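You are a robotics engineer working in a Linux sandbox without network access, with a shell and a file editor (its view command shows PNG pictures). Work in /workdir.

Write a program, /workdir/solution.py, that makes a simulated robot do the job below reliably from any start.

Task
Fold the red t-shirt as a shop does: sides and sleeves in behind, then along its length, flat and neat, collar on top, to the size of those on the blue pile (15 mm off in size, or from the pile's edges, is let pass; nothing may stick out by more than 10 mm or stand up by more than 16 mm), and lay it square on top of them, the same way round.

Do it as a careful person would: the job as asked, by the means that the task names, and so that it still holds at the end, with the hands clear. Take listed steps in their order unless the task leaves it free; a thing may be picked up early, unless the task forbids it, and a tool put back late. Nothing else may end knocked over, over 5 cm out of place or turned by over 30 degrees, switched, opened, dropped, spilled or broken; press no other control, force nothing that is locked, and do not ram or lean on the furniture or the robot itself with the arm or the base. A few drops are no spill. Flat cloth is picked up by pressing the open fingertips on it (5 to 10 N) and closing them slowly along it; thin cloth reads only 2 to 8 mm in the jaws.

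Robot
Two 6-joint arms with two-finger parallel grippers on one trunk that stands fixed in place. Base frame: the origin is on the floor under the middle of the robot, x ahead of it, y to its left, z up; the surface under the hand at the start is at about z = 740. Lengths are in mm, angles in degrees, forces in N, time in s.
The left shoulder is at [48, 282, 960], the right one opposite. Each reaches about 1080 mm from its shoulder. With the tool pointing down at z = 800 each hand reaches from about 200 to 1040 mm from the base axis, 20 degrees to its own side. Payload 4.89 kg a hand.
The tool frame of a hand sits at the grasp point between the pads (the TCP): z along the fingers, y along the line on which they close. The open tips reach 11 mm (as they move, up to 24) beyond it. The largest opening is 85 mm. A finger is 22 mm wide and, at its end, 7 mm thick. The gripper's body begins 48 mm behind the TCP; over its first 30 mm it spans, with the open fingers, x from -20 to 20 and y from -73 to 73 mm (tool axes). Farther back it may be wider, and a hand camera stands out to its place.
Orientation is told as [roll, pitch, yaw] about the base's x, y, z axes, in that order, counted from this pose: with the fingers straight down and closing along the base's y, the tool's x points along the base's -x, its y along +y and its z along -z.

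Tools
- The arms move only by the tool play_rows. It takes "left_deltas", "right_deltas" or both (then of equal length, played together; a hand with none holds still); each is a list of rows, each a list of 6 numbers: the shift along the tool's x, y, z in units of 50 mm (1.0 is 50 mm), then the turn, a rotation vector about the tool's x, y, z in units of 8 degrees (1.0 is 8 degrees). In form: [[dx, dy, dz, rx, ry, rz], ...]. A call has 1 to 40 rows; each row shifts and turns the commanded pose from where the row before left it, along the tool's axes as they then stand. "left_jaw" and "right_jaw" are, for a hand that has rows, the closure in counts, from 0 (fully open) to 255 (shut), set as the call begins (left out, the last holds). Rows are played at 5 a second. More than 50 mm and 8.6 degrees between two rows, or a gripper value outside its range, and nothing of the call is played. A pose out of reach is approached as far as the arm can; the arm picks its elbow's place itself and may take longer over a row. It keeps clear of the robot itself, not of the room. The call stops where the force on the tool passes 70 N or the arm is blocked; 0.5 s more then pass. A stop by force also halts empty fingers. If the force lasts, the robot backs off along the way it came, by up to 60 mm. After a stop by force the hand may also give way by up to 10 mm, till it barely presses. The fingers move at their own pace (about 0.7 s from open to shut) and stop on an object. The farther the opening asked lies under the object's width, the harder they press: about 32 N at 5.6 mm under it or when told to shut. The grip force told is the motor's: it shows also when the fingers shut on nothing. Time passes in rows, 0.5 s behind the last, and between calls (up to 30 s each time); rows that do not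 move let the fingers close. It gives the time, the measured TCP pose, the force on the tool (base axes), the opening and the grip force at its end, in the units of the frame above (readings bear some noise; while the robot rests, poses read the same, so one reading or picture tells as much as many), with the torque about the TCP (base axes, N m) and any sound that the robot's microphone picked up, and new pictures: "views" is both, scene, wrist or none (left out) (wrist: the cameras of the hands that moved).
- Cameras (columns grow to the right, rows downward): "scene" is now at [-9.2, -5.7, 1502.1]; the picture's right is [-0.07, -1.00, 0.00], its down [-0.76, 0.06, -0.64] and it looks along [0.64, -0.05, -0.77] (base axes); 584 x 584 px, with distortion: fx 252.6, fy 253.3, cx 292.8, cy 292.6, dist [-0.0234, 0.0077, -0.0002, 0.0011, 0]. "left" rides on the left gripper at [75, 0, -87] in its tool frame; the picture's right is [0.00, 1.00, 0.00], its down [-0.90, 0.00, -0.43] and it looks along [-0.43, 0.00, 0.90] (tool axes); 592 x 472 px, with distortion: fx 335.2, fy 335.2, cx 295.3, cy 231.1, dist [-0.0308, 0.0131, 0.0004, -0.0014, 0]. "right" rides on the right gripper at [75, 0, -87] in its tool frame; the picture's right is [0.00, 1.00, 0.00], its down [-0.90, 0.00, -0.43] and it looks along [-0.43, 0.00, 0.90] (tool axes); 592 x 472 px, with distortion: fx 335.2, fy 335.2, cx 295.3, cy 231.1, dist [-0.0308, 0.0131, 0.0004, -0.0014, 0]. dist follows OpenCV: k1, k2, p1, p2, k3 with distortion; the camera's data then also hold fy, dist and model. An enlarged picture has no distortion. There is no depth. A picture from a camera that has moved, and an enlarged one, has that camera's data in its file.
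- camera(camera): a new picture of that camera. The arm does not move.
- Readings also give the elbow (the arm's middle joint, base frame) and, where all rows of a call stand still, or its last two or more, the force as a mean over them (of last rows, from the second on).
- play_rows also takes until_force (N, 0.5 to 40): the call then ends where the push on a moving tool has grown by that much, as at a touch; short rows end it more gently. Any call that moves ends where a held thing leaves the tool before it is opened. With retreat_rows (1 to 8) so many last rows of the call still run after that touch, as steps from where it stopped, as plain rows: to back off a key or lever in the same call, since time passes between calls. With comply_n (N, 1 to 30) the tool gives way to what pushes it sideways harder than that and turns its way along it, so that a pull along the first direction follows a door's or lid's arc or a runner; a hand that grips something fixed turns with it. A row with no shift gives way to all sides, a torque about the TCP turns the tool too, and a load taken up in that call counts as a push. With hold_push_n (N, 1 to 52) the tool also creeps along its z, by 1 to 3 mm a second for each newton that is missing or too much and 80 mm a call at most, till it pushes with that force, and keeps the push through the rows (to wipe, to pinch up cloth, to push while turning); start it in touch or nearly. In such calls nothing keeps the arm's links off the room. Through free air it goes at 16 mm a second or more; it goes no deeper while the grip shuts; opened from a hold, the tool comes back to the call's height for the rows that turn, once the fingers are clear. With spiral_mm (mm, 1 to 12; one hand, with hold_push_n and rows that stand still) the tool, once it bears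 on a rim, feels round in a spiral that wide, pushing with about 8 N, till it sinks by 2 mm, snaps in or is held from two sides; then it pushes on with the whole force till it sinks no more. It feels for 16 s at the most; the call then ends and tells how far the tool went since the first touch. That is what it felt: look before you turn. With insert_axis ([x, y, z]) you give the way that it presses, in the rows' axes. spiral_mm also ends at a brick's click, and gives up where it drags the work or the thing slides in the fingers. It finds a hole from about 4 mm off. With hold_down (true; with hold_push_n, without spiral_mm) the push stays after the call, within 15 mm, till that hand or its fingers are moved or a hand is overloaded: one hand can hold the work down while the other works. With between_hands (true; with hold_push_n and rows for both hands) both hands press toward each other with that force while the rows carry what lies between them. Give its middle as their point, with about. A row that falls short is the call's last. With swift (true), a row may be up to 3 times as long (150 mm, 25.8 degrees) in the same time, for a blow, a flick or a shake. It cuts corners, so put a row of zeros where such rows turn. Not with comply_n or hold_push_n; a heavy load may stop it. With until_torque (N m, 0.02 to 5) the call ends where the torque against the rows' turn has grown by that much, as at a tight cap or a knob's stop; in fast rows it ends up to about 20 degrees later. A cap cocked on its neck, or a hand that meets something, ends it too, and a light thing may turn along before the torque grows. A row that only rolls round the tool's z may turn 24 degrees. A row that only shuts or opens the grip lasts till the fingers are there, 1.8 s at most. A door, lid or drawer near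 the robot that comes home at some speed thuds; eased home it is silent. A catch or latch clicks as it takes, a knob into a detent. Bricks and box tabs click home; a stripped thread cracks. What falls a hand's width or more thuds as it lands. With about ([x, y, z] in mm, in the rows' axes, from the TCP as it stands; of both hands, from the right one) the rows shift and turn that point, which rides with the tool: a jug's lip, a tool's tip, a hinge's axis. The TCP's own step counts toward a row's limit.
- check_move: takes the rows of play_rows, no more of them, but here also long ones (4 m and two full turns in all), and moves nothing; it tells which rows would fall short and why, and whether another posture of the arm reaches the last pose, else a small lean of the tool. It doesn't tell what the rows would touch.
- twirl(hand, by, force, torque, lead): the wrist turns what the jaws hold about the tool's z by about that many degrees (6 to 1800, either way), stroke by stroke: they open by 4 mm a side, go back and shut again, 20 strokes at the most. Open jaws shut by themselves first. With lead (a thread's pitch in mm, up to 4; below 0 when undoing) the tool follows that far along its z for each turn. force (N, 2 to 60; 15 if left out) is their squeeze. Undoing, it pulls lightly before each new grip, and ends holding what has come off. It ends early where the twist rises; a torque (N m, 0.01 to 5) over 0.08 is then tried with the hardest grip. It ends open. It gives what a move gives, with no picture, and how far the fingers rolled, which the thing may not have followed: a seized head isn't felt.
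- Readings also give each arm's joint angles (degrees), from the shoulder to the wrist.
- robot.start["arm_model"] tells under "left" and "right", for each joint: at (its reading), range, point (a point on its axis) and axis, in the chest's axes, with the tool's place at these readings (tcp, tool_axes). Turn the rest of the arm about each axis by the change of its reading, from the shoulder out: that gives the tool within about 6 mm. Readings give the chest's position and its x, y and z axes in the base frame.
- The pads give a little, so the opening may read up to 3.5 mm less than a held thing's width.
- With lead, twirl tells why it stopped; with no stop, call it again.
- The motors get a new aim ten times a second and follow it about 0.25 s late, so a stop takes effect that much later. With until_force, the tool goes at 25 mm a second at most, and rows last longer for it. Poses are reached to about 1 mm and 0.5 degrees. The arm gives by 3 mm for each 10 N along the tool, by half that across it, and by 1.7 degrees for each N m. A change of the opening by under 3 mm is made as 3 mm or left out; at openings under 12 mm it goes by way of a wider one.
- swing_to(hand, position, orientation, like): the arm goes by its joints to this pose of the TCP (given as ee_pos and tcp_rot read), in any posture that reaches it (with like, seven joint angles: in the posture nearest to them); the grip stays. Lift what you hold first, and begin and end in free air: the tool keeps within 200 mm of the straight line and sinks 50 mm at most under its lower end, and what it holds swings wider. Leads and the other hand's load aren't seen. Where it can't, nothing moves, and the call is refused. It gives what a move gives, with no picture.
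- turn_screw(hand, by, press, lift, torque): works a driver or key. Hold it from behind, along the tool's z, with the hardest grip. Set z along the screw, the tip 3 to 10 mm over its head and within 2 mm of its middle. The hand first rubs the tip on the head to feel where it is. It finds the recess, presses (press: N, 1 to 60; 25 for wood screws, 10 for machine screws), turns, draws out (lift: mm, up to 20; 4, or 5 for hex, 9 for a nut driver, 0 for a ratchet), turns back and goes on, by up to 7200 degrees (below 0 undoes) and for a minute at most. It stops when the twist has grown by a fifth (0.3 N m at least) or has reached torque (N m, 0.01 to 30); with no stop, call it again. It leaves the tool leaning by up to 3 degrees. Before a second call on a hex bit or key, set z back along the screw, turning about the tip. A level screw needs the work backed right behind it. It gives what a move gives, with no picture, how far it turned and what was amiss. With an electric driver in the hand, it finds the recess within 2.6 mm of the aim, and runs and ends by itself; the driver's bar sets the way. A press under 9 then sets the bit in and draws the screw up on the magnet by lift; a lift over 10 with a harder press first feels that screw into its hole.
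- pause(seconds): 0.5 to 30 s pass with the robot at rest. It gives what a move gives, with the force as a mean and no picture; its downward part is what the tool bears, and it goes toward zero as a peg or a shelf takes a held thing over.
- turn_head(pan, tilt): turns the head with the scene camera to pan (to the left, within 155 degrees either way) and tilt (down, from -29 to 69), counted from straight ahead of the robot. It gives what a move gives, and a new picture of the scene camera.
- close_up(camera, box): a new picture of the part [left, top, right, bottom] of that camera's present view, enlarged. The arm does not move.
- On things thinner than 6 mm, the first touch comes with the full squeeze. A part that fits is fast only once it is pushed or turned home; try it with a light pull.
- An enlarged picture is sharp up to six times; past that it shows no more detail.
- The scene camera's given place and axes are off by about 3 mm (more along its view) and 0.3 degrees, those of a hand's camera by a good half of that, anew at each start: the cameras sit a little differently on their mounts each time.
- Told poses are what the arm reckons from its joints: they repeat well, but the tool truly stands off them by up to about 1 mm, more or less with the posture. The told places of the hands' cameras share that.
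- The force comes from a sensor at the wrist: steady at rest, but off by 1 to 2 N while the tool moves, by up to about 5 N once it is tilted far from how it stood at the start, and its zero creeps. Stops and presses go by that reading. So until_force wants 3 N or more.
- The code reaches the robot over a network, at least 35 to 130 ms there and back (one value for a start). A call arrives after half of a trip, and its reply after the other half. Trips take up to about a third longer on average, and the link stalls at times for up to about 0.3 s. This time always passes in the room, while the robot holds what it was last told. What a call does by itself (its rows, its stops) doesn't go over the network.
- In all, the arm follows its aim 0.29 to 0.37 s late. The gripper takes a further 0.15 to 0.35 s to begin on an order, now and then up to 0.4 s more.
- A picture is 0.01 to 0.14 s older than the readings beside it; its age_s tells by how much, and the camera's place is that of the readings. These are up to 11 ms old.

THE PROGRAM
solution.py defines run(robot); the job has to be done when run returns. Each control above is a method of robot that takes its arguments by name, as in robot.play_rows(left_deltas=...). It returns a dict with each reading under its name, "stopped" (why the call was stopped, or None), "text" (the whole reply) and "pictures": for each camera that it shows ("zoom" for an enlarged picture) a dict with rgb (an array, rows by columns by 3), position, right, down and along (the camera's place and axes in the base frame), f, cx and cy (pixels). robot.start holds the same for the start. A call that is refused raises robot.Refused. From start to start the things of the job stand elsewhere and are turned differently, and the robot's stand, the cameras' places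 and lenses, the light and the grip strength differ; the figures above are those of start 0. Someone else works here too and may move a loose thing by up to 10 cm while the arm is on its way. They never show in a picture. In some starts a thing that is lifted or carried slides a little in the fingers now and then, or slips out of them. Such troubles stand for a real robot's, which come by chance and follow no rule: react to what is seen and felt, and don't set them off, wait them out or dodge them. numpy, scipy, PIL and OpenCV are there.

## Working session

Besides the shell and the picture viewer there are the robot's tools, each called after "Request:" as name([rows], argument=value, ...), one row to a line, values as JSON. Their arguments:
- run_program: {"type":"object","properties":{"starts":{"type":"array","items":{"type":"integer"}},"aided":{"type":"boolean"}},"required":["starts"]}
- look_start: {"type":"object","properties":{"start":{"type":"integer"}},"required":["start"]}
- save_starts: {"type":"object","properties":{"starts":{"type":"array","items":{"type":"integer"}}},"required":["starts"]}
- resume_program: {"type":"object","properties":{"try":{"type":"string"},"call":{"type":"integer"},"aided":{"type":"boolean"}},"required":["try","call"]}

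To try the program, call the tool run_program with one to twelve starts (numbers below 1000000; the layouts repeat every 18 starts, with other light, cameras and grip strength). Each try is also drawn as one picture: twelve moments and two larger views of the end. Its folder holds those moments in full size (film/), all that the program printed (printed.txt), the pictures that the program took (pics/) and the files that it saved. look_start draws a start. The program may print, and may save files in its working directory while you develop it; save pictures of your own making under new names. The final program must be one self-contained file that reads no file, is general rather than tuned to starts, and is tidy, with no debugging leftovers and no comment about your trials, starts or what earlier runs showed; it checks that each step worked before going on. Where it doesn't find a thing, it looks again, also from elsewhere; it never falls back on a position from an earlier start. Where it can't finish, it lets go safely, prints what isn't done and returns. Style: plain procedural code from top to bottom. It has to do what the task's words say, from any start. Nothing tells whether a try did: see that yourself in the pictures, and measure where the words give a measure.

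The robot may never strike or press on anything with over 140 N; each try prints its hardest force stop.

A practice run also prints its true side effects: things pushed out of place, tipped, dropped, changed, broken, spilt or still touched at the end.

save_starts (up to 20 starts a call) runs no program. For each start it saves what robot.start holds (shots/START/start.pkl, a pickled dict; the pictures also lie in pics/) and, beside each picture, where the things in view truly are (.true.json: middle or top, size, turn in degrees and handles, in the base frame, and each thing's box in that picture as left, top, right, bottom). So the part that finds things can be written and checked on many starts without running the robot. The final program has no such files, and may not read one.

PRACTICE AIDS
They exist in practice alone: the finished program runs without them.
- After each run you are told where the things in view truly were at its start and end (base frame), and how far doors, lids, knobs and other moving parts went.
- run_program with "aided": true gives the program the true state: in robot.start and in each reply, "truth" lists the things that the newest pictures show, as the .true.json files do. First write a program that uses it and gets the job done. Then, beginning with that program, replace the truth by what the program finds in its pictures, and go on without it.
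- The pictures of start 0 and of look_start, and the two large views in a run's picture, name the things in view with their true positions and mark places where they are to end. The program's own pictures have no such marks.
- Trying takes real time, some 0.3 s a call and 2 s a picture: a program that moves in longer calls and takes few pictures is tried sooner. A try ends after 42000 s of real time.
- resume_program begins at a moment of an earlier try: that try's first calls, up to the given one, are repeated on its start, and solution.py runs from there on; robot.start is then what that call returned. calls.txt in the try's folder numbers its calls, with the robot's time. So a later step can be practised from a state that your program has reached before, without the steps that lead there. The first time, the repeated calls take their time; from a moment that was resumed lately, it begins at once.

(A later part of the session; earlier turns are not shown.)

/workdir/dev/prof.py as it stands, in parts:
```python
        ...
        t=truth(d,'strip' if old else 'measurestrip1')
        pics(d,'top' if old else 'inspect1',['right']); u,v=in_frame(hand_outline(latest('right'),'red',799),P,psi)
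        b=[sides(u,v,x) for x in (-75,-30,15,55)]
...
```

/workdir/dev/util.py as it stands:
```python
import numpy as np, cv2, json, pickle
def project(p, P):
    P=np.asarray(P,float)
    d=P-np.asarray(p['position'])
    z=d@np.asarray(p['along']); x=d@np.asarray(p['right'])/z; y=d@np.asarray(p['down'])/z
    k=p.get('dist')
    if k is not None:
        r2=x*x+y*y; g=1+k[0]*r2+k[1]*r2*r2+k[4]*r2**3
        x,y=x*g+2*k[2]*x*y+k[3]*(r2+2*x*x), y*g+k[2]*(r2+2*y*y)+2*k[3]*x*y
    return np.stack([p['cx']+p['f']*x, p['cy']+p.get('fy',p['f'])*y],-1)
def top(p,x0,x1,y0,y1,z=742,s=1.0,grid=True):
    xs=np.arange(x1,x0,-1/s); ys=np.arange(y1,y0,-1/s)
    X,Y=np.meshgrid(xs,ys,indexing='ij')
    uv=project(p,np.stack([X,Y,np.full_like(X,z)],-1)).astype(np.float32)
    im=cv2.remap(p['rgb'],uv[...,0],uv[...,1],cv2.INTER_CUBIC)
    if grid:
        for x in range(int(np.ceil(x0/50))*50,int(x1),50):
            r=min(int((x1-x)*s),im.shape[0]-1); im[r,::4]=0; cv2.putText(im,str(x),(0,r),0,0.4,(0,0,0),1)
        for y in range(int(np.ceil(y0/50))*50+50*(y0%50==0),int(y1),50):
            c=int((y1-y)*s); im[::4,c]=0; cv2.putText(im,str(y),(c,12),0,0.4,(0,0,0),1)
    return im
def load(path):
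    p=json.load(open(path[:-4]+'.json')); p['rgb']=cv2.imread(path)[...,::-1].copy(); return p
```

Request:
run_program(starts=[100,101,102,103,104,105,106,107,108,109,112,117], aided=true)

```text
start 100: the program ran to its end; ended at 83 s after 40 calls; force stops 0; side effects: none; picture: runs/013_start100/film.png
truly, at the start (base frame, mm): red t-shirt middle [665.0, -65.0, 742.0], its own corners (two of the hem, then the upper outer ends) [[460.0, 86.0, 742.0], [460.0, -216.0, 743.0], [766.0, -295.0, 743.0], [766.0, 165.0, 743.0]], the middle of its top edge [845.0, -65.0, 742.0], 100% lying open; folded blue t-shirt middle [547.0, -323.0, 770.0], turned -88.0 degrees; folded blue t-shirt middle [552.0, -317.0, 750.0], turned -91.0 degrees; pink knob middle [570.0, -535.0, 755.0], turned -90.0 degrees; yellow knob middle [632.0, -535.0, 755.0], turned -90.0 degrees; green knob middle [694.0, -535.0, 755.0], turned -90.0 degrees; pink napkin middle [567.0, 370.0, 746.0], its own corners [[453.0, 461.0, 744.0], [466.0, 217.0, 753.0], [569.0, 444.0, 745.0], [702.0, 476.0, 744.0]], 66% lying open; thumb nut middle [765.0, -535.0, 749.0], turned -90.0 degrees; thumb nut middle [827.0, -535.0, 749.0], turned -90.0 degrees; heart ring middle [575.0, -645.0, 758.0], turned -78.0 degrees
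truly, at the end (base frame, mm): red t-shirt middle [537.0, -325.0, 792.0], its own corners (two of the hem, then the upper outer ends) [[620.0, -279.0, 785.0], [606.0, -341.0, 792.0], [583.0, -308.0, 794.0], [581.0, -340.0, 803.0]], the middle of its top edge [640.0, -323.0, 782.0], 31% lying open; folded blue t-shirt middle [547.0, -323.0, 770.0], turned -88.0 degrees; folded blue t-shirt middle [552.0, -317.0, 750.0], turned -91.0 degrees; yellow knob middle [632.0, -535.0, 755.0], turned -90.0 degrees; pink knob middle [570.0, -535.0, 755.0], turned -90.0 degrees; green knob middle [694.0, -535.0, 755.0], turned -90.0 degrees; thumb nut middle [765.0, -535.0, 749.0], turned -90.0 degrees; heart ring middle [575.0, -645.0, 758.0], turned -78.0 degrees; thumb nut middle [827.0, -535.0, 749.0], turned -90.0 degrees; pink napkin middle [567.0, 370.0, 746.0], its own corners [[453.0, 461.0, 744.0], [466.0, 217.0, 753.0], [569.0, 444.0, 745.0], [702.0, 476.0, 744.0]], 66% lying open
Done: the shirt lies folded, 206 x 190 mm on a pile of 199 x 180 mm, its edges within 7 mm.

start 101: the program ran to its end; ended at 79 s after 40 calls; force stops 0; side effects: none; picture: runs/013_start101/film.png
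truly, at the start (base frame, mm): red t-shirt middle [665.0, 85.0, 742.0], its own corners (two of the hem, then the upper outer ends) [[460.0, 236.0, 742.0], [460.0, -66.0, 743.0], [766.0, -145.0, 743.0], [766.0, 315.0, 743.0]], the middle of its top edge [845.0, 85.0, 742.0], 100% lying open; folded blue t-shirt middle [550.0, -176.0, 770.0], turned -83.0 degrees; folded blue t-shirt middle [555.0, -169.0, 750.0], turned -86.0 degrees; pink napkin middle [567.0, 520.0, 746.0], its own corners [[453.0, 611.0, 744.0], [466.0, 367.0, 753.0], [569.0, 594.0, 745.0], [702.0, 626.0, 744.0]], 66% lying open; pink knob middle [570.0, -385.0, 755.0], turned -90.0 degrees; yellow knob middle [632.0, -385.0, 755.0], turned -90.0 degrees; green knob middle [694.0, -385.0, 755.0], turned -90.0 degrees; napkin tray middle [850.0, 530.0, 749.0], turned -90.0 degrees; heart ring middle [575.0, -495.0, 758.0], turned -78.0 degrees; thumb nut middle [765.0, -385.0, 749.0], turned -90.0 degrees
truly, at the end (base frame, mm): red t-shirt middle [543.0, -179.0, 792.0], its own corners (two of the hem, then the upper outer ends) [[623.0, -115.0, 787.0], [620.0, -211.0, 790.0], [604.0, -187.0, 792.0], [589.0, -176.0, 800.0]], the middle of its top edge [643.0, -164.0, 782.0], 31% lying open; folded blue t-shirt middle [548.0, -176.0, 770.0], turned -84.0 degrees; folded blue t-shirt middle [554.0, -169.0, 750.0], turned -86.0 degrees; yellow knob middle [632.0, -385.0, 755.0], turned -90.0 degrees; pink knob middle [570.0, -385.0, 755.0], turned -90.0 degrees; green knob middle [694.0, -385.0, 755.0], turned -90.0 degrees; thumb nut middle [765.0, -385.0, 749.0], turned -90.0 degrees; heart ring middle [575.0, -495.0, 758.0], turned -78.0 degrees; thumb nut middle [827.0, -385.0, 749.0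], turned -90.0 degrees; pink napkin middle [567.0, 520.0, 746.0], its own corners [[453.0, 611.0, 744.0], [466.0, 367.0, 753.0], [569.0, 594.0, 745.0], [702.0, 626.0, 744.0]], 66% lying open
Done: the shirt lies folded, 202 x 191 mm on a pile of 199 x 180 mm, its edges within 9 mm.

start 102: the program ran to its end; ended at 99 s after 49 calls; force stops 0; side effects: none; picture: runs/013_start102/film.png
truly, at the start (base frame, mm): red t-shirt middle [615.0, -65.0, 742.0], its own corners (two of the hem, then the upper outer ends) [[410.0, 86.0, 742.0], [410.0, -215.0, 743.0], [716.0, -295.0, 743.0], [716.0, 166.0, 743.0]], the middle of its top edge [795.0, -65.0, 742.0], 100% lying open; green knob middle [644.0, -535.0, 755.0], turned -90.0 degrees; yellow knob middle [582.0, -535.0, 755.0], turned -90.0 degrees; thumb nut middle [715.0, -535.0, 749.0], turned -90.0 degrees; folded blue t-shirt middle [508.0, -332.0, 770.0], turned -88.0 degrees; pink knob middle [520.0, -535.0, 755.0], turned -90.0 degrees; thumb nut middle [777.0, -535.0, 749.0], turned -90.0 degrees; pink napkin middle [517.0, 370.0, 746.0], its own corners [[403.0, 461.0, 744.0], [416.0, 218.0, 753.0], [519.0, 444.0, 745.0], [652.0, 476.0, 744.0]], 66% lying open; folded blue t-shirt middle [513.0, -326.0, 750.0], turned -90.0 degrees; heart ring middle [525.0, -645.0, 758.0], turned -78.0 degrees; onigiri press base middle [650.0, -730.0, 797.0], turned -90.0 degrees; triangle ring middle [529.0, -730.0, 758.0], turned -99.0 degrees; mould plate middle [765.0, -730.0, 748.0], turned -88.0 degrees; napkin tray middle [800.0, 380.0, 749.0], turned -90.0 degrees
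truly, at the end (base frame, mm): red t-shirt middle [494.0, -332.0, 793.0], its own corners (two of the hem, then the upper outer ends) [[572.0, -290.0, 787.0], [555.0, -339.0, 795.0], [537.0, -334.0, 787.0], [538.0, -368.0, 804.0]], the middle of its top edge [599.0, -333.0, 782.0], 29% lying open; folded blue t-shirt middle [508.0, -332.0, 770.0], turned -88.0 degrees; folded blue t-shirt middle [513.0, -326.0, 750.0], turned -90.0 degrees; yellow knob middle [582.0, -535.0, 755.0], turned -90.0 degrees; pink knob middle [520.0, -535.0, 755.0], turned -90.0 degrees; green knob middle [644.0, -535.0, 755.0], turned -90.0 degrees; thumb nut middle [715.0, -535.0, 749.0], turned -90.0 degrees; heart ring middle [525.0, -645.0, 758.0], turned -78.0 degrees; thumb nut middle [777.0, -535.0, 749.0], turned -90.0 degrees; pink napkin middle [517.0, 370.0, 746.0], its own corners [[403.0, 461.0, 744.0], [416.0, 218.0, 753.0], [519.0, 444.0, 745.0], [652.0, 476.0, 744.0]], 66% lying open
Done: the shirt lies folded, 204 x 175 mm on a pile of 199 x 180 mm, its edges within 5 mm.

start 103: the program ran to its end; ended at 77 s after 40 calls; force stops 0; side effects: none; picture: runs/013_start103/film.png
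truly, at the start (base frame, mm): red t-shirt middle [615.0, -15.0, 742.0], its own corners (two of the hem, then the upper outer ends) [[410.0, 136.0, 742.0], [410.0, -166.0, 743.0], [716.0, -245.0, 743.0], [716.0, 215.0, 743.0]], the middle of its top edge [795.0, -15.0, 742.0], 100% lying open; folded blue t-shirt middle [498.0, -295.0, 770.0], turned -84.0 degrees; folded blue t-shirt middle [503.0, -288.0, 750.0], turned -87.0 degrees; green knob middle [644.0, -485.0, 755.0], turned -90.0 degrees; yellow knob middle [582.0, -485.0, 755.0], turned -90.0 degrees; thumb nut middle [715.0, -485.0, 749.0], turned -90.0 degrees; pink knob middle [520.0, -485.0, 755.0], turned -90.0 degrees; thumb nut middle [777.0, -485.0, 749.0], turned -90.0 degrees; pink napkin middle [517.0, 420.0, 746.0], its own corners [[403.0, 511.0, 744.0], [416.0, 267.0, 753.0], [519.0, 494.0, 745.0], [652.0, 526.0, 744.0]], 66% lying open; heart ring middle [525.0, -595.0, 758.0], turned -78.0 degrees
truly, at the end (base frame, mm): red t-shirt middle [487.0, -299.0, 793.0], its own corners (two of the hem, then the upper outer ends) [[566.0, -252.0, 787.0], [567.0, -323.0, 788.0], [538.0, -298.0, 786.0], [538.0, -309.0, 791.0]], the middle of its top edge [590.0, -288.0, 782.0], 29% lying open; folded blue t-shirt middle [498.0, -295.0, 770.0], turned -84.0 degrees; folded blue t-shirt middle [503.0, -288.0, 750.0], turned -87.0 degrees; yellow knob middle [582.0, -485.0, 755.0], turned -90.0 degrees; pink knob middle [520.0, -485.0, 755.0], turned -90.0 degrees; green knob middle [644.0, -485.0, 755.0], turned -90.0 degrees; thumb nut middle [715.0, -485.0, 749.0], turned -90.0 degrees; heart ring middle [525.0, -595.0, 758.0], turned -78.0 degrees; thumb nut middle [777.0, -485.0, 749.0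], turned -90.0 degrees; pink napkin middle [517.0, 420.0, 746.0], its own corners [[403.0, 511.0, 744.0], [416.0, 267.0, 753.0], [519.0, 494.0, 745.0], [652.0, 526.0, 744.0]], 66% lying open
Done: the shirt lies folded, 205 x 188 mm on a pile of 200 x 180 mm, its edges within 4 mm.

start 104: the program ran to its end; ended at 76 s after 40 calls; force stops 0; side effects: none; picture: runs/013_start104/film.png
truly, at the start (base frame, mm): red t-shirt middle [665.0, 35.0, 742.0], its own corners (two of the hem, then the upper outer ends) [[460.0, 186.0, 742.0], [460.0, -116.0, 743.0], [766.0, -195.0, 743.0], [766.0, 265.0, 743.0]], the middle of its top edge [845.0, 35.0, 742.0], 100% lying open; folded blue t-shirt middle [546.0, -233.0, 770.0], turned -89.0 degrees; folded blue t-shirt middle [552.0, -226.0, 750.0], turned -92.0 degrees; pink napkin middle [567.0, 470.0, 746.0], its own corners [[453.0, 561.0, 744.0], [466.0, 317.0, 753.0], [569.0, 544.0, 745.0], [702.0, 576.0, 744.0]], 66% lying open; napkin tray middle [850.0, 480.0, 749.0], turned -90.0 degrees; pink knob middle [570.0, -435.0, 755.0], turned -90.0 degrees; yellow knob middle [632.0, -435.0, 755.0], turned -90.0 degrees; green knob middle [694.0, -435.0, 755.0], turned -90.0 degrees; blue cup lid middle [820.0, 640.0, 755.0], turned -90.0 degrees; thumb nut middle [765.0, -435.0, 749.0], turned -90.0 degrees; heart ring middle [575.0, -545.0, 758.0], turned -78.0 degrees
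truly, at the end (base frame, mm): red t-shirt middle [538.0, -229.0, 792.0], its own corners (two of the hem, then the upper outer ends) [[626.0, -171.0, 786.0], [607.0, -261.0, 790.0], [594.0, -248.0, 793.0], [586.0, -240.0, 796.0]], the middle of its top edge [640.0, -225.0, 782.0], 31% lying open; folded blue t-shirt middle [546.0, -233.0, 770.0], turned -89.0 degrees; folded blue t-shirt middle [552.0, -226.0, 750.0], turned -92.0 degrees; yellow knob middle [632.0, -435.0, 755.0], turned -90.0 degrees; pink knob middle [570.0, -435.0, 755.0], turned -90.0 degrees; green knob middle [694.0, -435.0, 755.0], turned -90.0 degrees; thumb nut middle [765.0, -435.0, 749.0], turned -90.0 degrees; heart ring middle [575.0, -545.0, 758.0], turned -78.0 degrees; thumb nut middle [827.0, -435.0, 749.0], turned -90.0 degrees; pink napkin middle [567.0, 470.0, 746.0], its own corners [[453.0, 561.0, 744.0], [466.0, 317.0, 753.0], [569.0, 544.0, 745.0], [702.0, 576.0, 744.0]], 66% lying open
Done: the shirt lies folded, 202 x 192 mm on a pile of 199 x 181 mm, its edges within 14 mm.

start 105: the program ran to its end; ended at 84 s after 41 calls; force stops 0; side effects: none; picture: runs/013_start105/film.png
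truly, at the start (base frame, mm): red t-shirt middle [615.0, -15.0, 742.0], its own corners (two of the hem, then the upper outer ends) [[410.0, 136.0, 742.0], [410.0, -166.0, 743.0], [716.0, -245.0, 743.0], [716.0, 215.0, 743.0]], the middle of its top edge [795.0, -15.0, 742.0], 100% lying open; folded blue t-shirt middle [495.0, -287.0, 770.0], turned -100.0 degrees; folded blue t-shirt middle [502.0, -282.0, 750.0], turned -102.0 degrees; pink napkin middle [517.0, 420.0, 746.0], its own corners [[403.0, 511.0, 744.0], [416.0, 267.0, 753.0], [519.0, 494.0, 745.0], [652.0, 526.0, 744.0]], 66% lying open; yellow knob middle [582.0, -485.0, 755.0], turned -90.0 degrees; pink knob middle [520.0, -485.0, 755.0], turned -90.0 degrees; green knob middle [644.0, -485.0, 755.0], turned -90.0 degrees; thumb nut middle [715.0, -485.0, 749.0], turned -90.0 degrees; napkin tray middle [800.0, 430.0, 749.0], turned -90.0 degrees
truly, at the end (base frame, mm): red t-shirt middle [483.0, -290.0, 793.0], its own corners (two of the hem, then the upper outer ends) [[564.0, -277.0, 790.0], [536.0, -317.0, 796.0], [526.0, -305.0, 792.0], [529.0, -319.0, 806.0]], the middle of its top edge [582.0, -318.0, 782.0], 29% lying open; folded blue t-shirt middle [494.0, -287.0, 770.0], turned -100.0 degrees; folded blue t-shirt middle [501.0, -282.0, 750.0], turned -102.0 degrees; pink knob middle [520.0, -485.0, 755.0], turned -90.0 degrees; yellow knob middle [582.0, -485.0, 755.0], turned -90.0 degrees; green knob middle [644.0, -485.0, 755.0], turned -90.0 degrees; thumb nut middle [715.0, -485.0, 749.0], turned -90.0 degrees; heart ring middle [525.0, -595.0, 758.0], turned -78.0 degrees; thumb nut middle [777.0, -485.0, 749.0], turned -90.0 degrees; pink napkin middle [517.0, 420.0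, 746.0], its own corners [[403.0, 511.0, 744.0], [416.0, 267.0, 753.0], [519.0, 494.0, 745.0], [652.0, 526.0, 744.0]], 66% lying open
Done: the shirt lies folded, 202 x 180 mm on a pile of 199 x 179 mm, its edges within 5 mm.

start 106: the program ran to its end; ended at 108 s after 50 calls; force stops 0; side effects: none; picture: runs/013_start106/film.png
truly, at the start (base frame, mm): red t-shirt middle [615.0, -15.0, 742.0], its own corners (two of the hem, then the upper outer ends) [[410.0, 136.0, 742.0], [410.0, -165.0, 743.0], [716.0, -245.0, 743.0], [716.0, 216.0, 743.0]], the middle of its top edge [795.0, -15.0, 742.0], 100% lying open; napkin tray middle [800.0, 430.0, 749.0], turned -90.0 degrees; folded blue t-shirt middle [500.0, -292.0, 770.0], turned -93.0 degrees; folded blue t-shirt middle [506.0, -286.0, 750.0], turned -96.0 degrees; green knob middle [644.0, -485.0, 755.0], turned -90.0 degrees; pink napkin middle [517.0, 420.0, 746.0], its own corners [[403.0, 511.0, 744.0], [416.0, 268.0, 753.0], [519.0, 494.0, 745.0], [652.0, 526.0, 744.0]], 66% lying open; yellow knob middle [582.0, -485.0, 755.0], turned -90.0 degrees; thumb nut middle [715.0, -485.0, 749.0], turned -90.0 degrees; blue cup lid middle [770.0, 590.0, 755.0], turned -90.0 degrees; pink knob middle [520.0, -485.0, 755.0], turned -90.0 degrees; thumb nut middle [777.0, -485.0, 749.0], turned -90.0 degrees; heart ring middle [525.0, -595.0, 758.0], turned -78.0 degrees
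truly, at the end (base frame, mm): red t-shirt middle [489.0, -296.0, 792.0], its own corners (two of the hem, then the upper outer ends) [[578.0, -243.0, 784.0], [551.0, -320.0, 785.0], [544.0, -278.0, 787.0], [536.0, -325.0, 802.0]], the middle of its top edge [594.0, -307.0, 782.0], 30% lying open; folded blue t-shirt middle [499.0, -292.0, 770.0], turned -93.0 degrees; folded blue t-shirt middle [505.0, -286.0, 750.0], turned -96.0 degrees; yellow knob middle [582.0, -485.0, 755.0], turned -90.0 degrees; pink knob middle [520.0, -485.0, 755.0], turned -90.0 degrees; green knob middle [644.0, -485.0, 755.0], turned -90.0 degrees; thumb nut middle [715.0, -485.0, 749.0], turned -90.0 degrees; heart ring middle [525.0, -595.0, 758.0], turned -78.0 degrees; thumb nut middle [777.0, -485.0, 749.0], turned -90.0 degrees; pink napkin middle [517.0, 420.0, 746.0], its own corners [[403.0, 511.0, 744.0], [416.0, 268.0, 753.0], [519.0, 494.0, 745.0], [652.0, 526.0, 744.0]], 66% lying open; triangle ring middle [529.0, -680.0, 758.0], turned -99.0 degrees
Done: the shirt lies folded, 207 x 183 mm on a pile of 198 x 179 mm, its edges within 7 mm.

start 107: the program ran to its end; ended at 84 s after 40 calls; force stops 0; side effects: none; picture: runs/013_start107/film.png
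truly, at the start (base frame, mm): red t-shirt middle [715.0, 35.0, 742.0], its own corners (two of the hem, then the upper outer ends) [[510.0, 186.0, 742.0], [510.0, -116.0, 743.0], [816.0, -195.0, 743.0], [816.0, 265.0, 743.0]], the middle of its top edge [895.0, 35.0, 742.0], 100% lying open; folded blue t-shirt middle [613.0, -231.0, 770.0], turned -86.0 degrees; folded blue t-shirt middle [618.0, -224.0, 750.0], turned -89.0 degrees; pink napkin middle [617.0, 470.0, 746.0], its own corners [[503.0, 561.0, 744.0], [516.0, 317.0, 753.0], [619.0, 544.0, 745.0], [752.0, 576.0, 744.0]], 66% lying open; pink knob middle [620.0, -435.0, 755.0], turned -90.0 degrees; yellow knob middle [682.0, -435.0, 755.0], turned -90.0 degrees; green knob middle [744.0, -435.0, 755.0], turned -90.0 degrees
truly, at the end (base frame, mm): red t-shirt middle [603.0, -230.0, 792.0], its own corners (two of the hem, then the upper outer ends) [[685.0, -163.0, 791.0], [675.0, -249.0, 793.0], [652.0, -218.0, 788.0], [648.0, -229.0, 800.0]], the middle of its top edge [707.0, -224.0, 782.0], 31% lying open; folded blue t-shirt middle [613.0, -231.0, 770.0], turned -86.0 degrees; folded blue t-shirt middle [618.0, -225.0, 750.0], turned -89.0 degrees; yellow knob middle [682.0, -435.0, 755.0], turned -90.0 degrees; pink knob middle [620.0, -435.0, 755.0], turned -90.0 degrees; green knob middle [744.0, -435.0, 755.0], turned -90.0 degrees; thumb nut middle [815.0, -435.0, 749.0], turned -90.0 degrees; thumb nut middle [877.0, -435.0, 749.0], turned -90.0 degrees; heart ring middle [625.0, -545.0, 758.0], turned -78.0 degrees; pink napkin middle [617.0, 470.0, 746.0], its own corners [[503.0, 561.0, 744.0], [516.0, 317.0, 753.0], [619.0, 544.0, 745.0], [752.0, 576.0, 744.0]], 66% lying open
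Done: the shirt lies folded, 205 x 190 mm on a pile of 199 x 179 mm, its edges within 8 mm.

start 108: the program ran to its end; ended at 85 s after 40 calls; force stops 0; side effects: none; picture: runs/013_start108/film.png
truly, at the start (base frame, mm): red t-shirt middle [615.0, -65.0, 742.0], its own corners (two of the hem, then the upper outer ends) [[410.0, 86.0, 742.0], [410.0, -216.0, 743.0], [716.0, -295.0, 743.0], [716.0, 165.0, 743.0]], the middle of its top edge [795.0, -65.0, 742.0], 100% lying open; folded blue t-shirt middle [503.0, -330.0, 770.0], turned -92.0 degrees; green knob middle [644.0, -535.0, 755.0], turned -90.0 degrees; thumb nut middle [715.0, -535.0, 749.0], turned -90.0 degrees; yellow knob middle [582.0, -535.0, 755.0], turned -90.0 degrees; folded blue t-shirt middle [509.0, -324.0, 750.0], turned -95.0 degrees; thumb nut middle [777.0, -535.0, 749.0], turned -90.0 degrees; pink knob middle [520.0, -535.0, 755.0], turned -90.0 degrees; napkin tray middle [800.0, 380.0, 749.0], turned -90.0 degrees; pink napkin middle [517.0, 370.0, 746.0], its own corners [[403.0, 461.0, 744.0], [416.0, 217.0, 753.0], [519.0, 444.0, 745.0], [652.0, 476.0, 744.0]], 66% lying open; heart ring middle [525.0, -645.0, 758.0], turned -78.0 degrees; onigiri press base middle [650.0, -730.0, 797.0], turned -90.0 degrees; blue cup lid middle [770.0, 540.0, 755.0], turned -90.0 degrees
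truly, at the end (base frame, mm): red t-shirt middle [493.0, -335.0, 793.0], its own corners (two of the hem, then the upper outer ends) [[571.0, -306.0, 789.0], [563.0, -345.0, 796.0], [547.0, -323.0, 795.0], [544.0, -348.0, 804.0]], the middle of its top edge [596.0, -346.0, 782.0], 30% lying open; folded blue t-shirt middle [503.0, -331.0, 770.0], turned -92.0 degrees; folded blue t-shirt middle [509.0, -325.0, 750.0], turned -95.0 degrees; yellow knob middle [582.0, -535.0, 755.0], turned -90.0 degrees; pink knob middle [520.0, -535.0, 755.0], turned -90.0 degrees; green knob middle [644.0, -535.0, 755.0], turned -90.0 degrees; thumb nut middle [715.0, -535.0, 749.0], turned -90.0 degrees; heart ring middle [525.0, -645.0, 758.0], turned -78.0 degrees; thumb nut middle [777.0, -535.0, 749.0], turned -90.0 degrees; pink napkin middle [517.0, 370.0, 746.0], its own corners [[403.0, 461.0, 744.0], [416.0, 217.0, 753.0], [519.0, 444.0, 745.0], [652.0, 476.0, 744.0]], 66% lying open
Done: the shirt lies folded, 202 x 186 mm on a pile of 199 x 180 mm, its edges within 11 mm.

start 109: the program ran to its end; ended at 104 s after 49 calls; force stops 0; side effects: none; picture: runs/013_start109/film.png
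truly, at the start (base frame, mm): red t-shirt middle [715.0, 35.0, 742.0], its own corners (two of the hem, then the upper outer ends) [[510.0, 186.0, 742.0], [510.0, -116.0, 743.0], [816.0, -195.0, 743.0], [816.0, 265.0, 743.0]], the middle of its top edge [895.0, 35.0, 742.0], 100% lying open; folded blue t-shirt middle [599.0, -223.0, 770.0], turned -84.0 degrees; folded blue t-shirt middle [604.0, -216.0, 750.0], turned -87.0 degrees; pink napkin middle [617.0, 470.0, 746.0], its own corners [[503.0, 561.0, 744.0], [516.0, 317.0, 753.0], [619.0, 544.0, 745.0], [752.0, 576.0, 744.0]], 66% lying open; pink knob middle [620.0, -435.0, 755.0], turned -90.0 degrees; yellow knob middle [682.0, -435.0, 755.0], turned -90.0 degrees; green knob middle [744.0, -435.0, 755.0], turned -90.0 degrees; thumb nut middle [815.0, -435.0, 749.0], turned -90.0 degrees; napkin tray middle [900.0, 480.0, 749.0], turned -90.0 degrees; thumb nut middle [877.0, -435.0, 749.0], turned -90.0 degrees
truly, at the end (base frame, mm): red t-shirt middle [592.0, -225.0, 792.0], its own corners (two of the hem, then the upper outer ends) [[670.0, -165.0, 788.0], [672.0, -247.0, 790.0], [651.0, -210.0, 792.0], [640.0, -226.0, 794.0]], the middle of its top edge [696.0, -214.0, 782.0], 32% lying open; folded blue t-shirt middle [598.0, -223.0, 770.0], turned -84.0 degrees; folded blue t-shirt middle [604.0, -216.0, 750.0], turned -87.0 degrees; yellow knob middle [682.0, -435.0, 755.0], turned -90.0 degrees; pink knob middle [620.0, -435.0, 755.0], turned -90.0 degrees; green knob middle [744.0, -435.0, 755.0], turned -90.0 degrees; thumb nut middle [815.0, -435.0, 749.0], turned -90.0 degrees; heart ring middle [625.0, -545.0, 758.0], turned -78.0 degrees; thumb nut middle [877.0, -435.0, 749.0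], turned -90.0 degrees; pink napkin middle [617.0, 470.0, 746.0], its own corners [[503.0, 561.0, 744.0], [516.0, 317.0, 753.0], [619.0, 544.0, 745.0], [752.0, 576.0, 744.0]], 66% lying open
Done: the shirt lies folded, 204 x 194 mm on a pile of 199 x 180 mm, its edges within 8 mm.

start 112: the program ran to its end; ended at 83 s after 40 calls; force stops 0; side effects: none; picture: runs/013_start112/film.png
truly, at the start (base frame, mm): red t-shirt middle [665.0, 35.0, 742.0], its own corners (two of the hem, then the upper outer ends) [[460.0, 186.0, 742.0], [460.0, -116.0, 743.0], [766.0, -195.0, 743.0], [766.0, 265.0, 743.0]], the middle of its top edge [845.0, 35.0, 742.0], 100% lying open; folded blue t-shirt middle [536.0, -236.0, 770.0], turned -89.0 degrees; folded blue t-shirt middle [541.0, -230.0, 750.0], turned -91.0 degrees; pink napkin middle [567.0, 470.0, 746.0], its own corners [[453.0, 561.0, 744.0], [466.0, 317.0, 753.0], [569.0, 544.0, 745.0], [702.0, 576.0, 744.0]], 66% lying open; pink knob middle [570.0, -435.0, 755.0], turned -90.0 degrees; yellow knob middle [632.0, -435.0, 755.0], turned -90.0 degrees; green knob middle [694.0, -435.0, 755.0], turned -90.0 degrees
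truly, at the end (base frame, mm): red t-shirt middle [529.0, -240.0, 791.0], its own corners (two of the hem, then the upper outer ends) [[614.0, -207.0, 790.0], [603.0, -265.0, 790.0], [587.0, -231.0, 796.0], [574.0, -259.0, 799.0]], the middle of its top edge [630.0, -239.0, 782.0], 30% lying open; folded blue t-shirt middle [535.0, -236.0, 770.0], turned -89.0 degrees; folded blue t-shirt middle [540.0, -229.0, 750.0], turned -91.0 degrees; pink knob middle [570.0, -435.0, 755.0], turned -90.0 degrees; yellow knob middle [632.0, -435.0, 755.0], turned -90.0 degrees; green knob middle [694.0, -435.0, 755.0], turned -90.0 degrees; thumb nut middle [765.0, -435.0, 749.0], turned -90.0 degrees; heart ring middle [575.0, -545.0, 758.0], turned -78.0 degrees; thumb nut middle [827.0, -435.0, 749.0], turned -90.0 degrees; pink napkin middle [567.0, 470.0, 746.0], its own corners [[453.0, 561.0, 744.0], [466.0, 317.0, 753.0], [569.0, 544.0, 745.0], [702.0, 576.0, 744.0]], 66% lying open
Done: the shirt lies folded, 202 x 188 mm on a pile of 198 x 180 mm, its edges within 5 mm.

start 117: the program ran to its end; ended at 84 s after 40 calls; force stops 0; side effects: none; picture: runs/013_start117/film.png
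truly, at the start (base frame, mm): red t-shirt middle [615.0, -65.0, 742.0], its own corners (two of the hem, then the upper outer ends) [[410.0, 86.0, 742.0], [410.0, -216.0, 743.0], [716.0, -295.0, 743.0], [716.0, 165.0, 743.0]], the middle of its top edge [795.0, -65.0, 742.0], 100% lying open; folded blue t-shirt middle [498.0, -340.0, 770.0], turned -98.0 degrees; folded blue t-shirt middle [504.0, -335.0, 750.0], turned -100.0 degrees; pink napkin middle [517.0, 370.0, 746.0], its own corners [[403.0, 461.0, 744.0], [416.0, 217.0, 753.0], [519.0, 444.0, 745.0], [652.0, 476.0, 744.0]], 66% lying open; napkin tray middle [800.0, 380.0, 749.0], turned -90.0 degrees; pink knob middle [520.0, -535.0, 755.0], turned -90.0 degrees; yellow knob middle [582.0, -535.0, 755.0], turned -90.0 degrees; green knob middle [644.0, -535.0, 755.0], turned -90.0 degrees; thumb nut middle [715.0, -535.0, 749.0], turned -90.0 degrees; blue cup lid middle [770.0, 540.0, 755.0], turned -90.0 degrees; heart ring middle [525.0, -645.0, 758.0], turned -78.0 degrees
truly, at the end (base frame, mm): red t-shirt middle [488.0, -341.0, 792.0], its own corners (two of the hem, then the upper outer ends) [[574.0, -310.0, 784.0], [554.0, -383.0, 791.0], [546.0, -360.0, 799.0], [528.0, -369.0, 804.0]], the middle of its top edge [588.0, -355.0, 782.0], 30% lying open; folded blue t-shirt middle [497.0, -340.0, 770.0], turned -98.0 degrees; folded blue t-shirt middle [504.0, -335.0, 750.0], turned -100.0 degrees; pink knob middle [520.0, -535.0, 755.0], turned -90.0 degrees; yellow knob middle [582.0, -535.0, 755.0], turned -90.0 degrees; green knob middle [644.0, -535.0, 755.0], turned -90.0 degrees; thumb nut middle [715.0, -535.0, 749.0], turned -90.0 degrees; heart ring middle [525.0, -645.0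, 758.0], turned -78.0 degrees; thumb nut middle [777.0, -535.0, 749.0], turned -90.0 degrees; pink napkin middle [517.0, 370.0, 746.0], its own corners [[403.0, 461.0, 744.0], [416.0, 217.0, 753.0], [519.0, 444.0, 745.0], [652.0, 476.0, 744.0]], 66% lying open; triangle ring middle [529.0, -731.0, 758.0], turned -99.0 degrees
Done: the shirt lies folded, 204 x 184 mm on a pile of 199 x 179 mm, its edges within 3 mm.
```

```bash
cd /workdir; sed -i "s/'top' if old else 'inspect1'/'top' if old else 'survey3' if run>='013' else 'inspect1'/g" dev/prof.py; python3 dev/prof.py 013; for d in runs/013_*; do echo ${d#*start} $(grep HEIGHT $d/log.txt) $(grep "RESULT measure_strip" $d/log.txt | cut -d' ' -f5-7) $(grep "stop=[^N]" $d/log.txt | cut -c1-100); done; python3 dev/ev.py 013 survey3_right 796
```

```text
100 (20,0,0)                   strip 177 177 179 178 181 | packet 177 178 185 188 | box -106 101  -97  93 W190 | hem 185>182 top 20>29
101 (24,0,0)                   strip 176 177 180 179 179 | packet 175 175 184 187 | box  -98 104  -90  98 W188 | hem 186>199 top 22>30
102 (20,1,0)                   strip 171 170 168 168 168 | packet 168 167 170 170 | box -105  99  -86  88 W174 | hem 180>177 top 21>31
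103 (24,0,0)                   strip 175 173 170 169 169 | packet 171 180 179 182 | box -106 103  -98  94 W192 | hem 181>186 top 23>30
104 (20,0,-5)                  strip 177 176 176 176 177 | packet 171 172 180 184 | box -100 103  -78 107 W185 | hem 186>197 top 21>28
105 (24,0,0)                   strip 174 173 172 173 174 | packet 170 169 174 176 | box -105  98  -92  88 W180 | hem 182>175 top 21>34
106 (20,1,0)                   strip 168 169 168 167 166 | packet 168 172 180 183 | box -102 107 -100  84 W184 | hem 178>191 top 23>32
107 (24,0,0)                   strip 174 174 181 181 182 | packet 176 176 182 187 | box -105 102  -92  97 W189 | hem 184>194 top 21>29
108 (20,0,5)                   strip 172 171 177 178 178 | packet 170 172 175 182 | box -104  99  -99  83 W183 | hem 184>171 top 20>31
109 (20,2,0)                   strip 175 173 174 175 176 | packet 170 177 188 191 | box -101 103  -94  99 W193 | hem 187>192 top 22>31
112 (20,0,0)                   strip 172 170 174 175 176 | packet 170 174 181 186 | box -100 100  -95  92 W186 | hem 180>180 top 20>28
117 (24,0,0)                   strip 176 175 175 176 175 | packet 173 175 181 183 | box -103 101  -95  91 W186 | hem 183>189 top 20>32
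100 HEIGHT 39 HEIGHT 64 h64.9 L397.0 W177.5
101 HEIGHT 36 HEIGHT 60 h65.0 L393.9 W177.9
102 HEIGHT 32 HEIGHT 61 h65.5 L394.2 W168.7 h65.7 L380.6 W169.6
103 HEIGHT 40 HEIGHT 68 h66.5 L396.7 W172.4
104 HEIGHT 37 HEIGHT 62 h64.0 L396.7 W176.2
105 HEIGHT 38 HEIGHT 65 h64.6 L395.8 W172.9 patflat t=75.7 real=2290 stop=stopped in row 2 (left hand): the held thing left the tool; the
106 HEIGHT 39 HEIGHT 64 h65.4 L392.5 W168.1 h66.5 L380.1 W169.2 patflat t=98.9 real=2613 stop=stopped in row 2 (left hand): the held thing left the tool; the
107 HEIGHT 38 HEIGHT 63 h65.3 L397.4 W177.9
108 HEIGHT 35 HEIGHT 63 h65.7 L394.4 W174.2
109 HEIGHT 35 HEIGHT 61 h64.6 L391.5 W173.9
112 HEIGHT 35 HEIGHT 58 h64.1 L396.1 W172.2
117 HEIGHT 38 HEIGHT 63 h64.5 L392.5 W175.4
```

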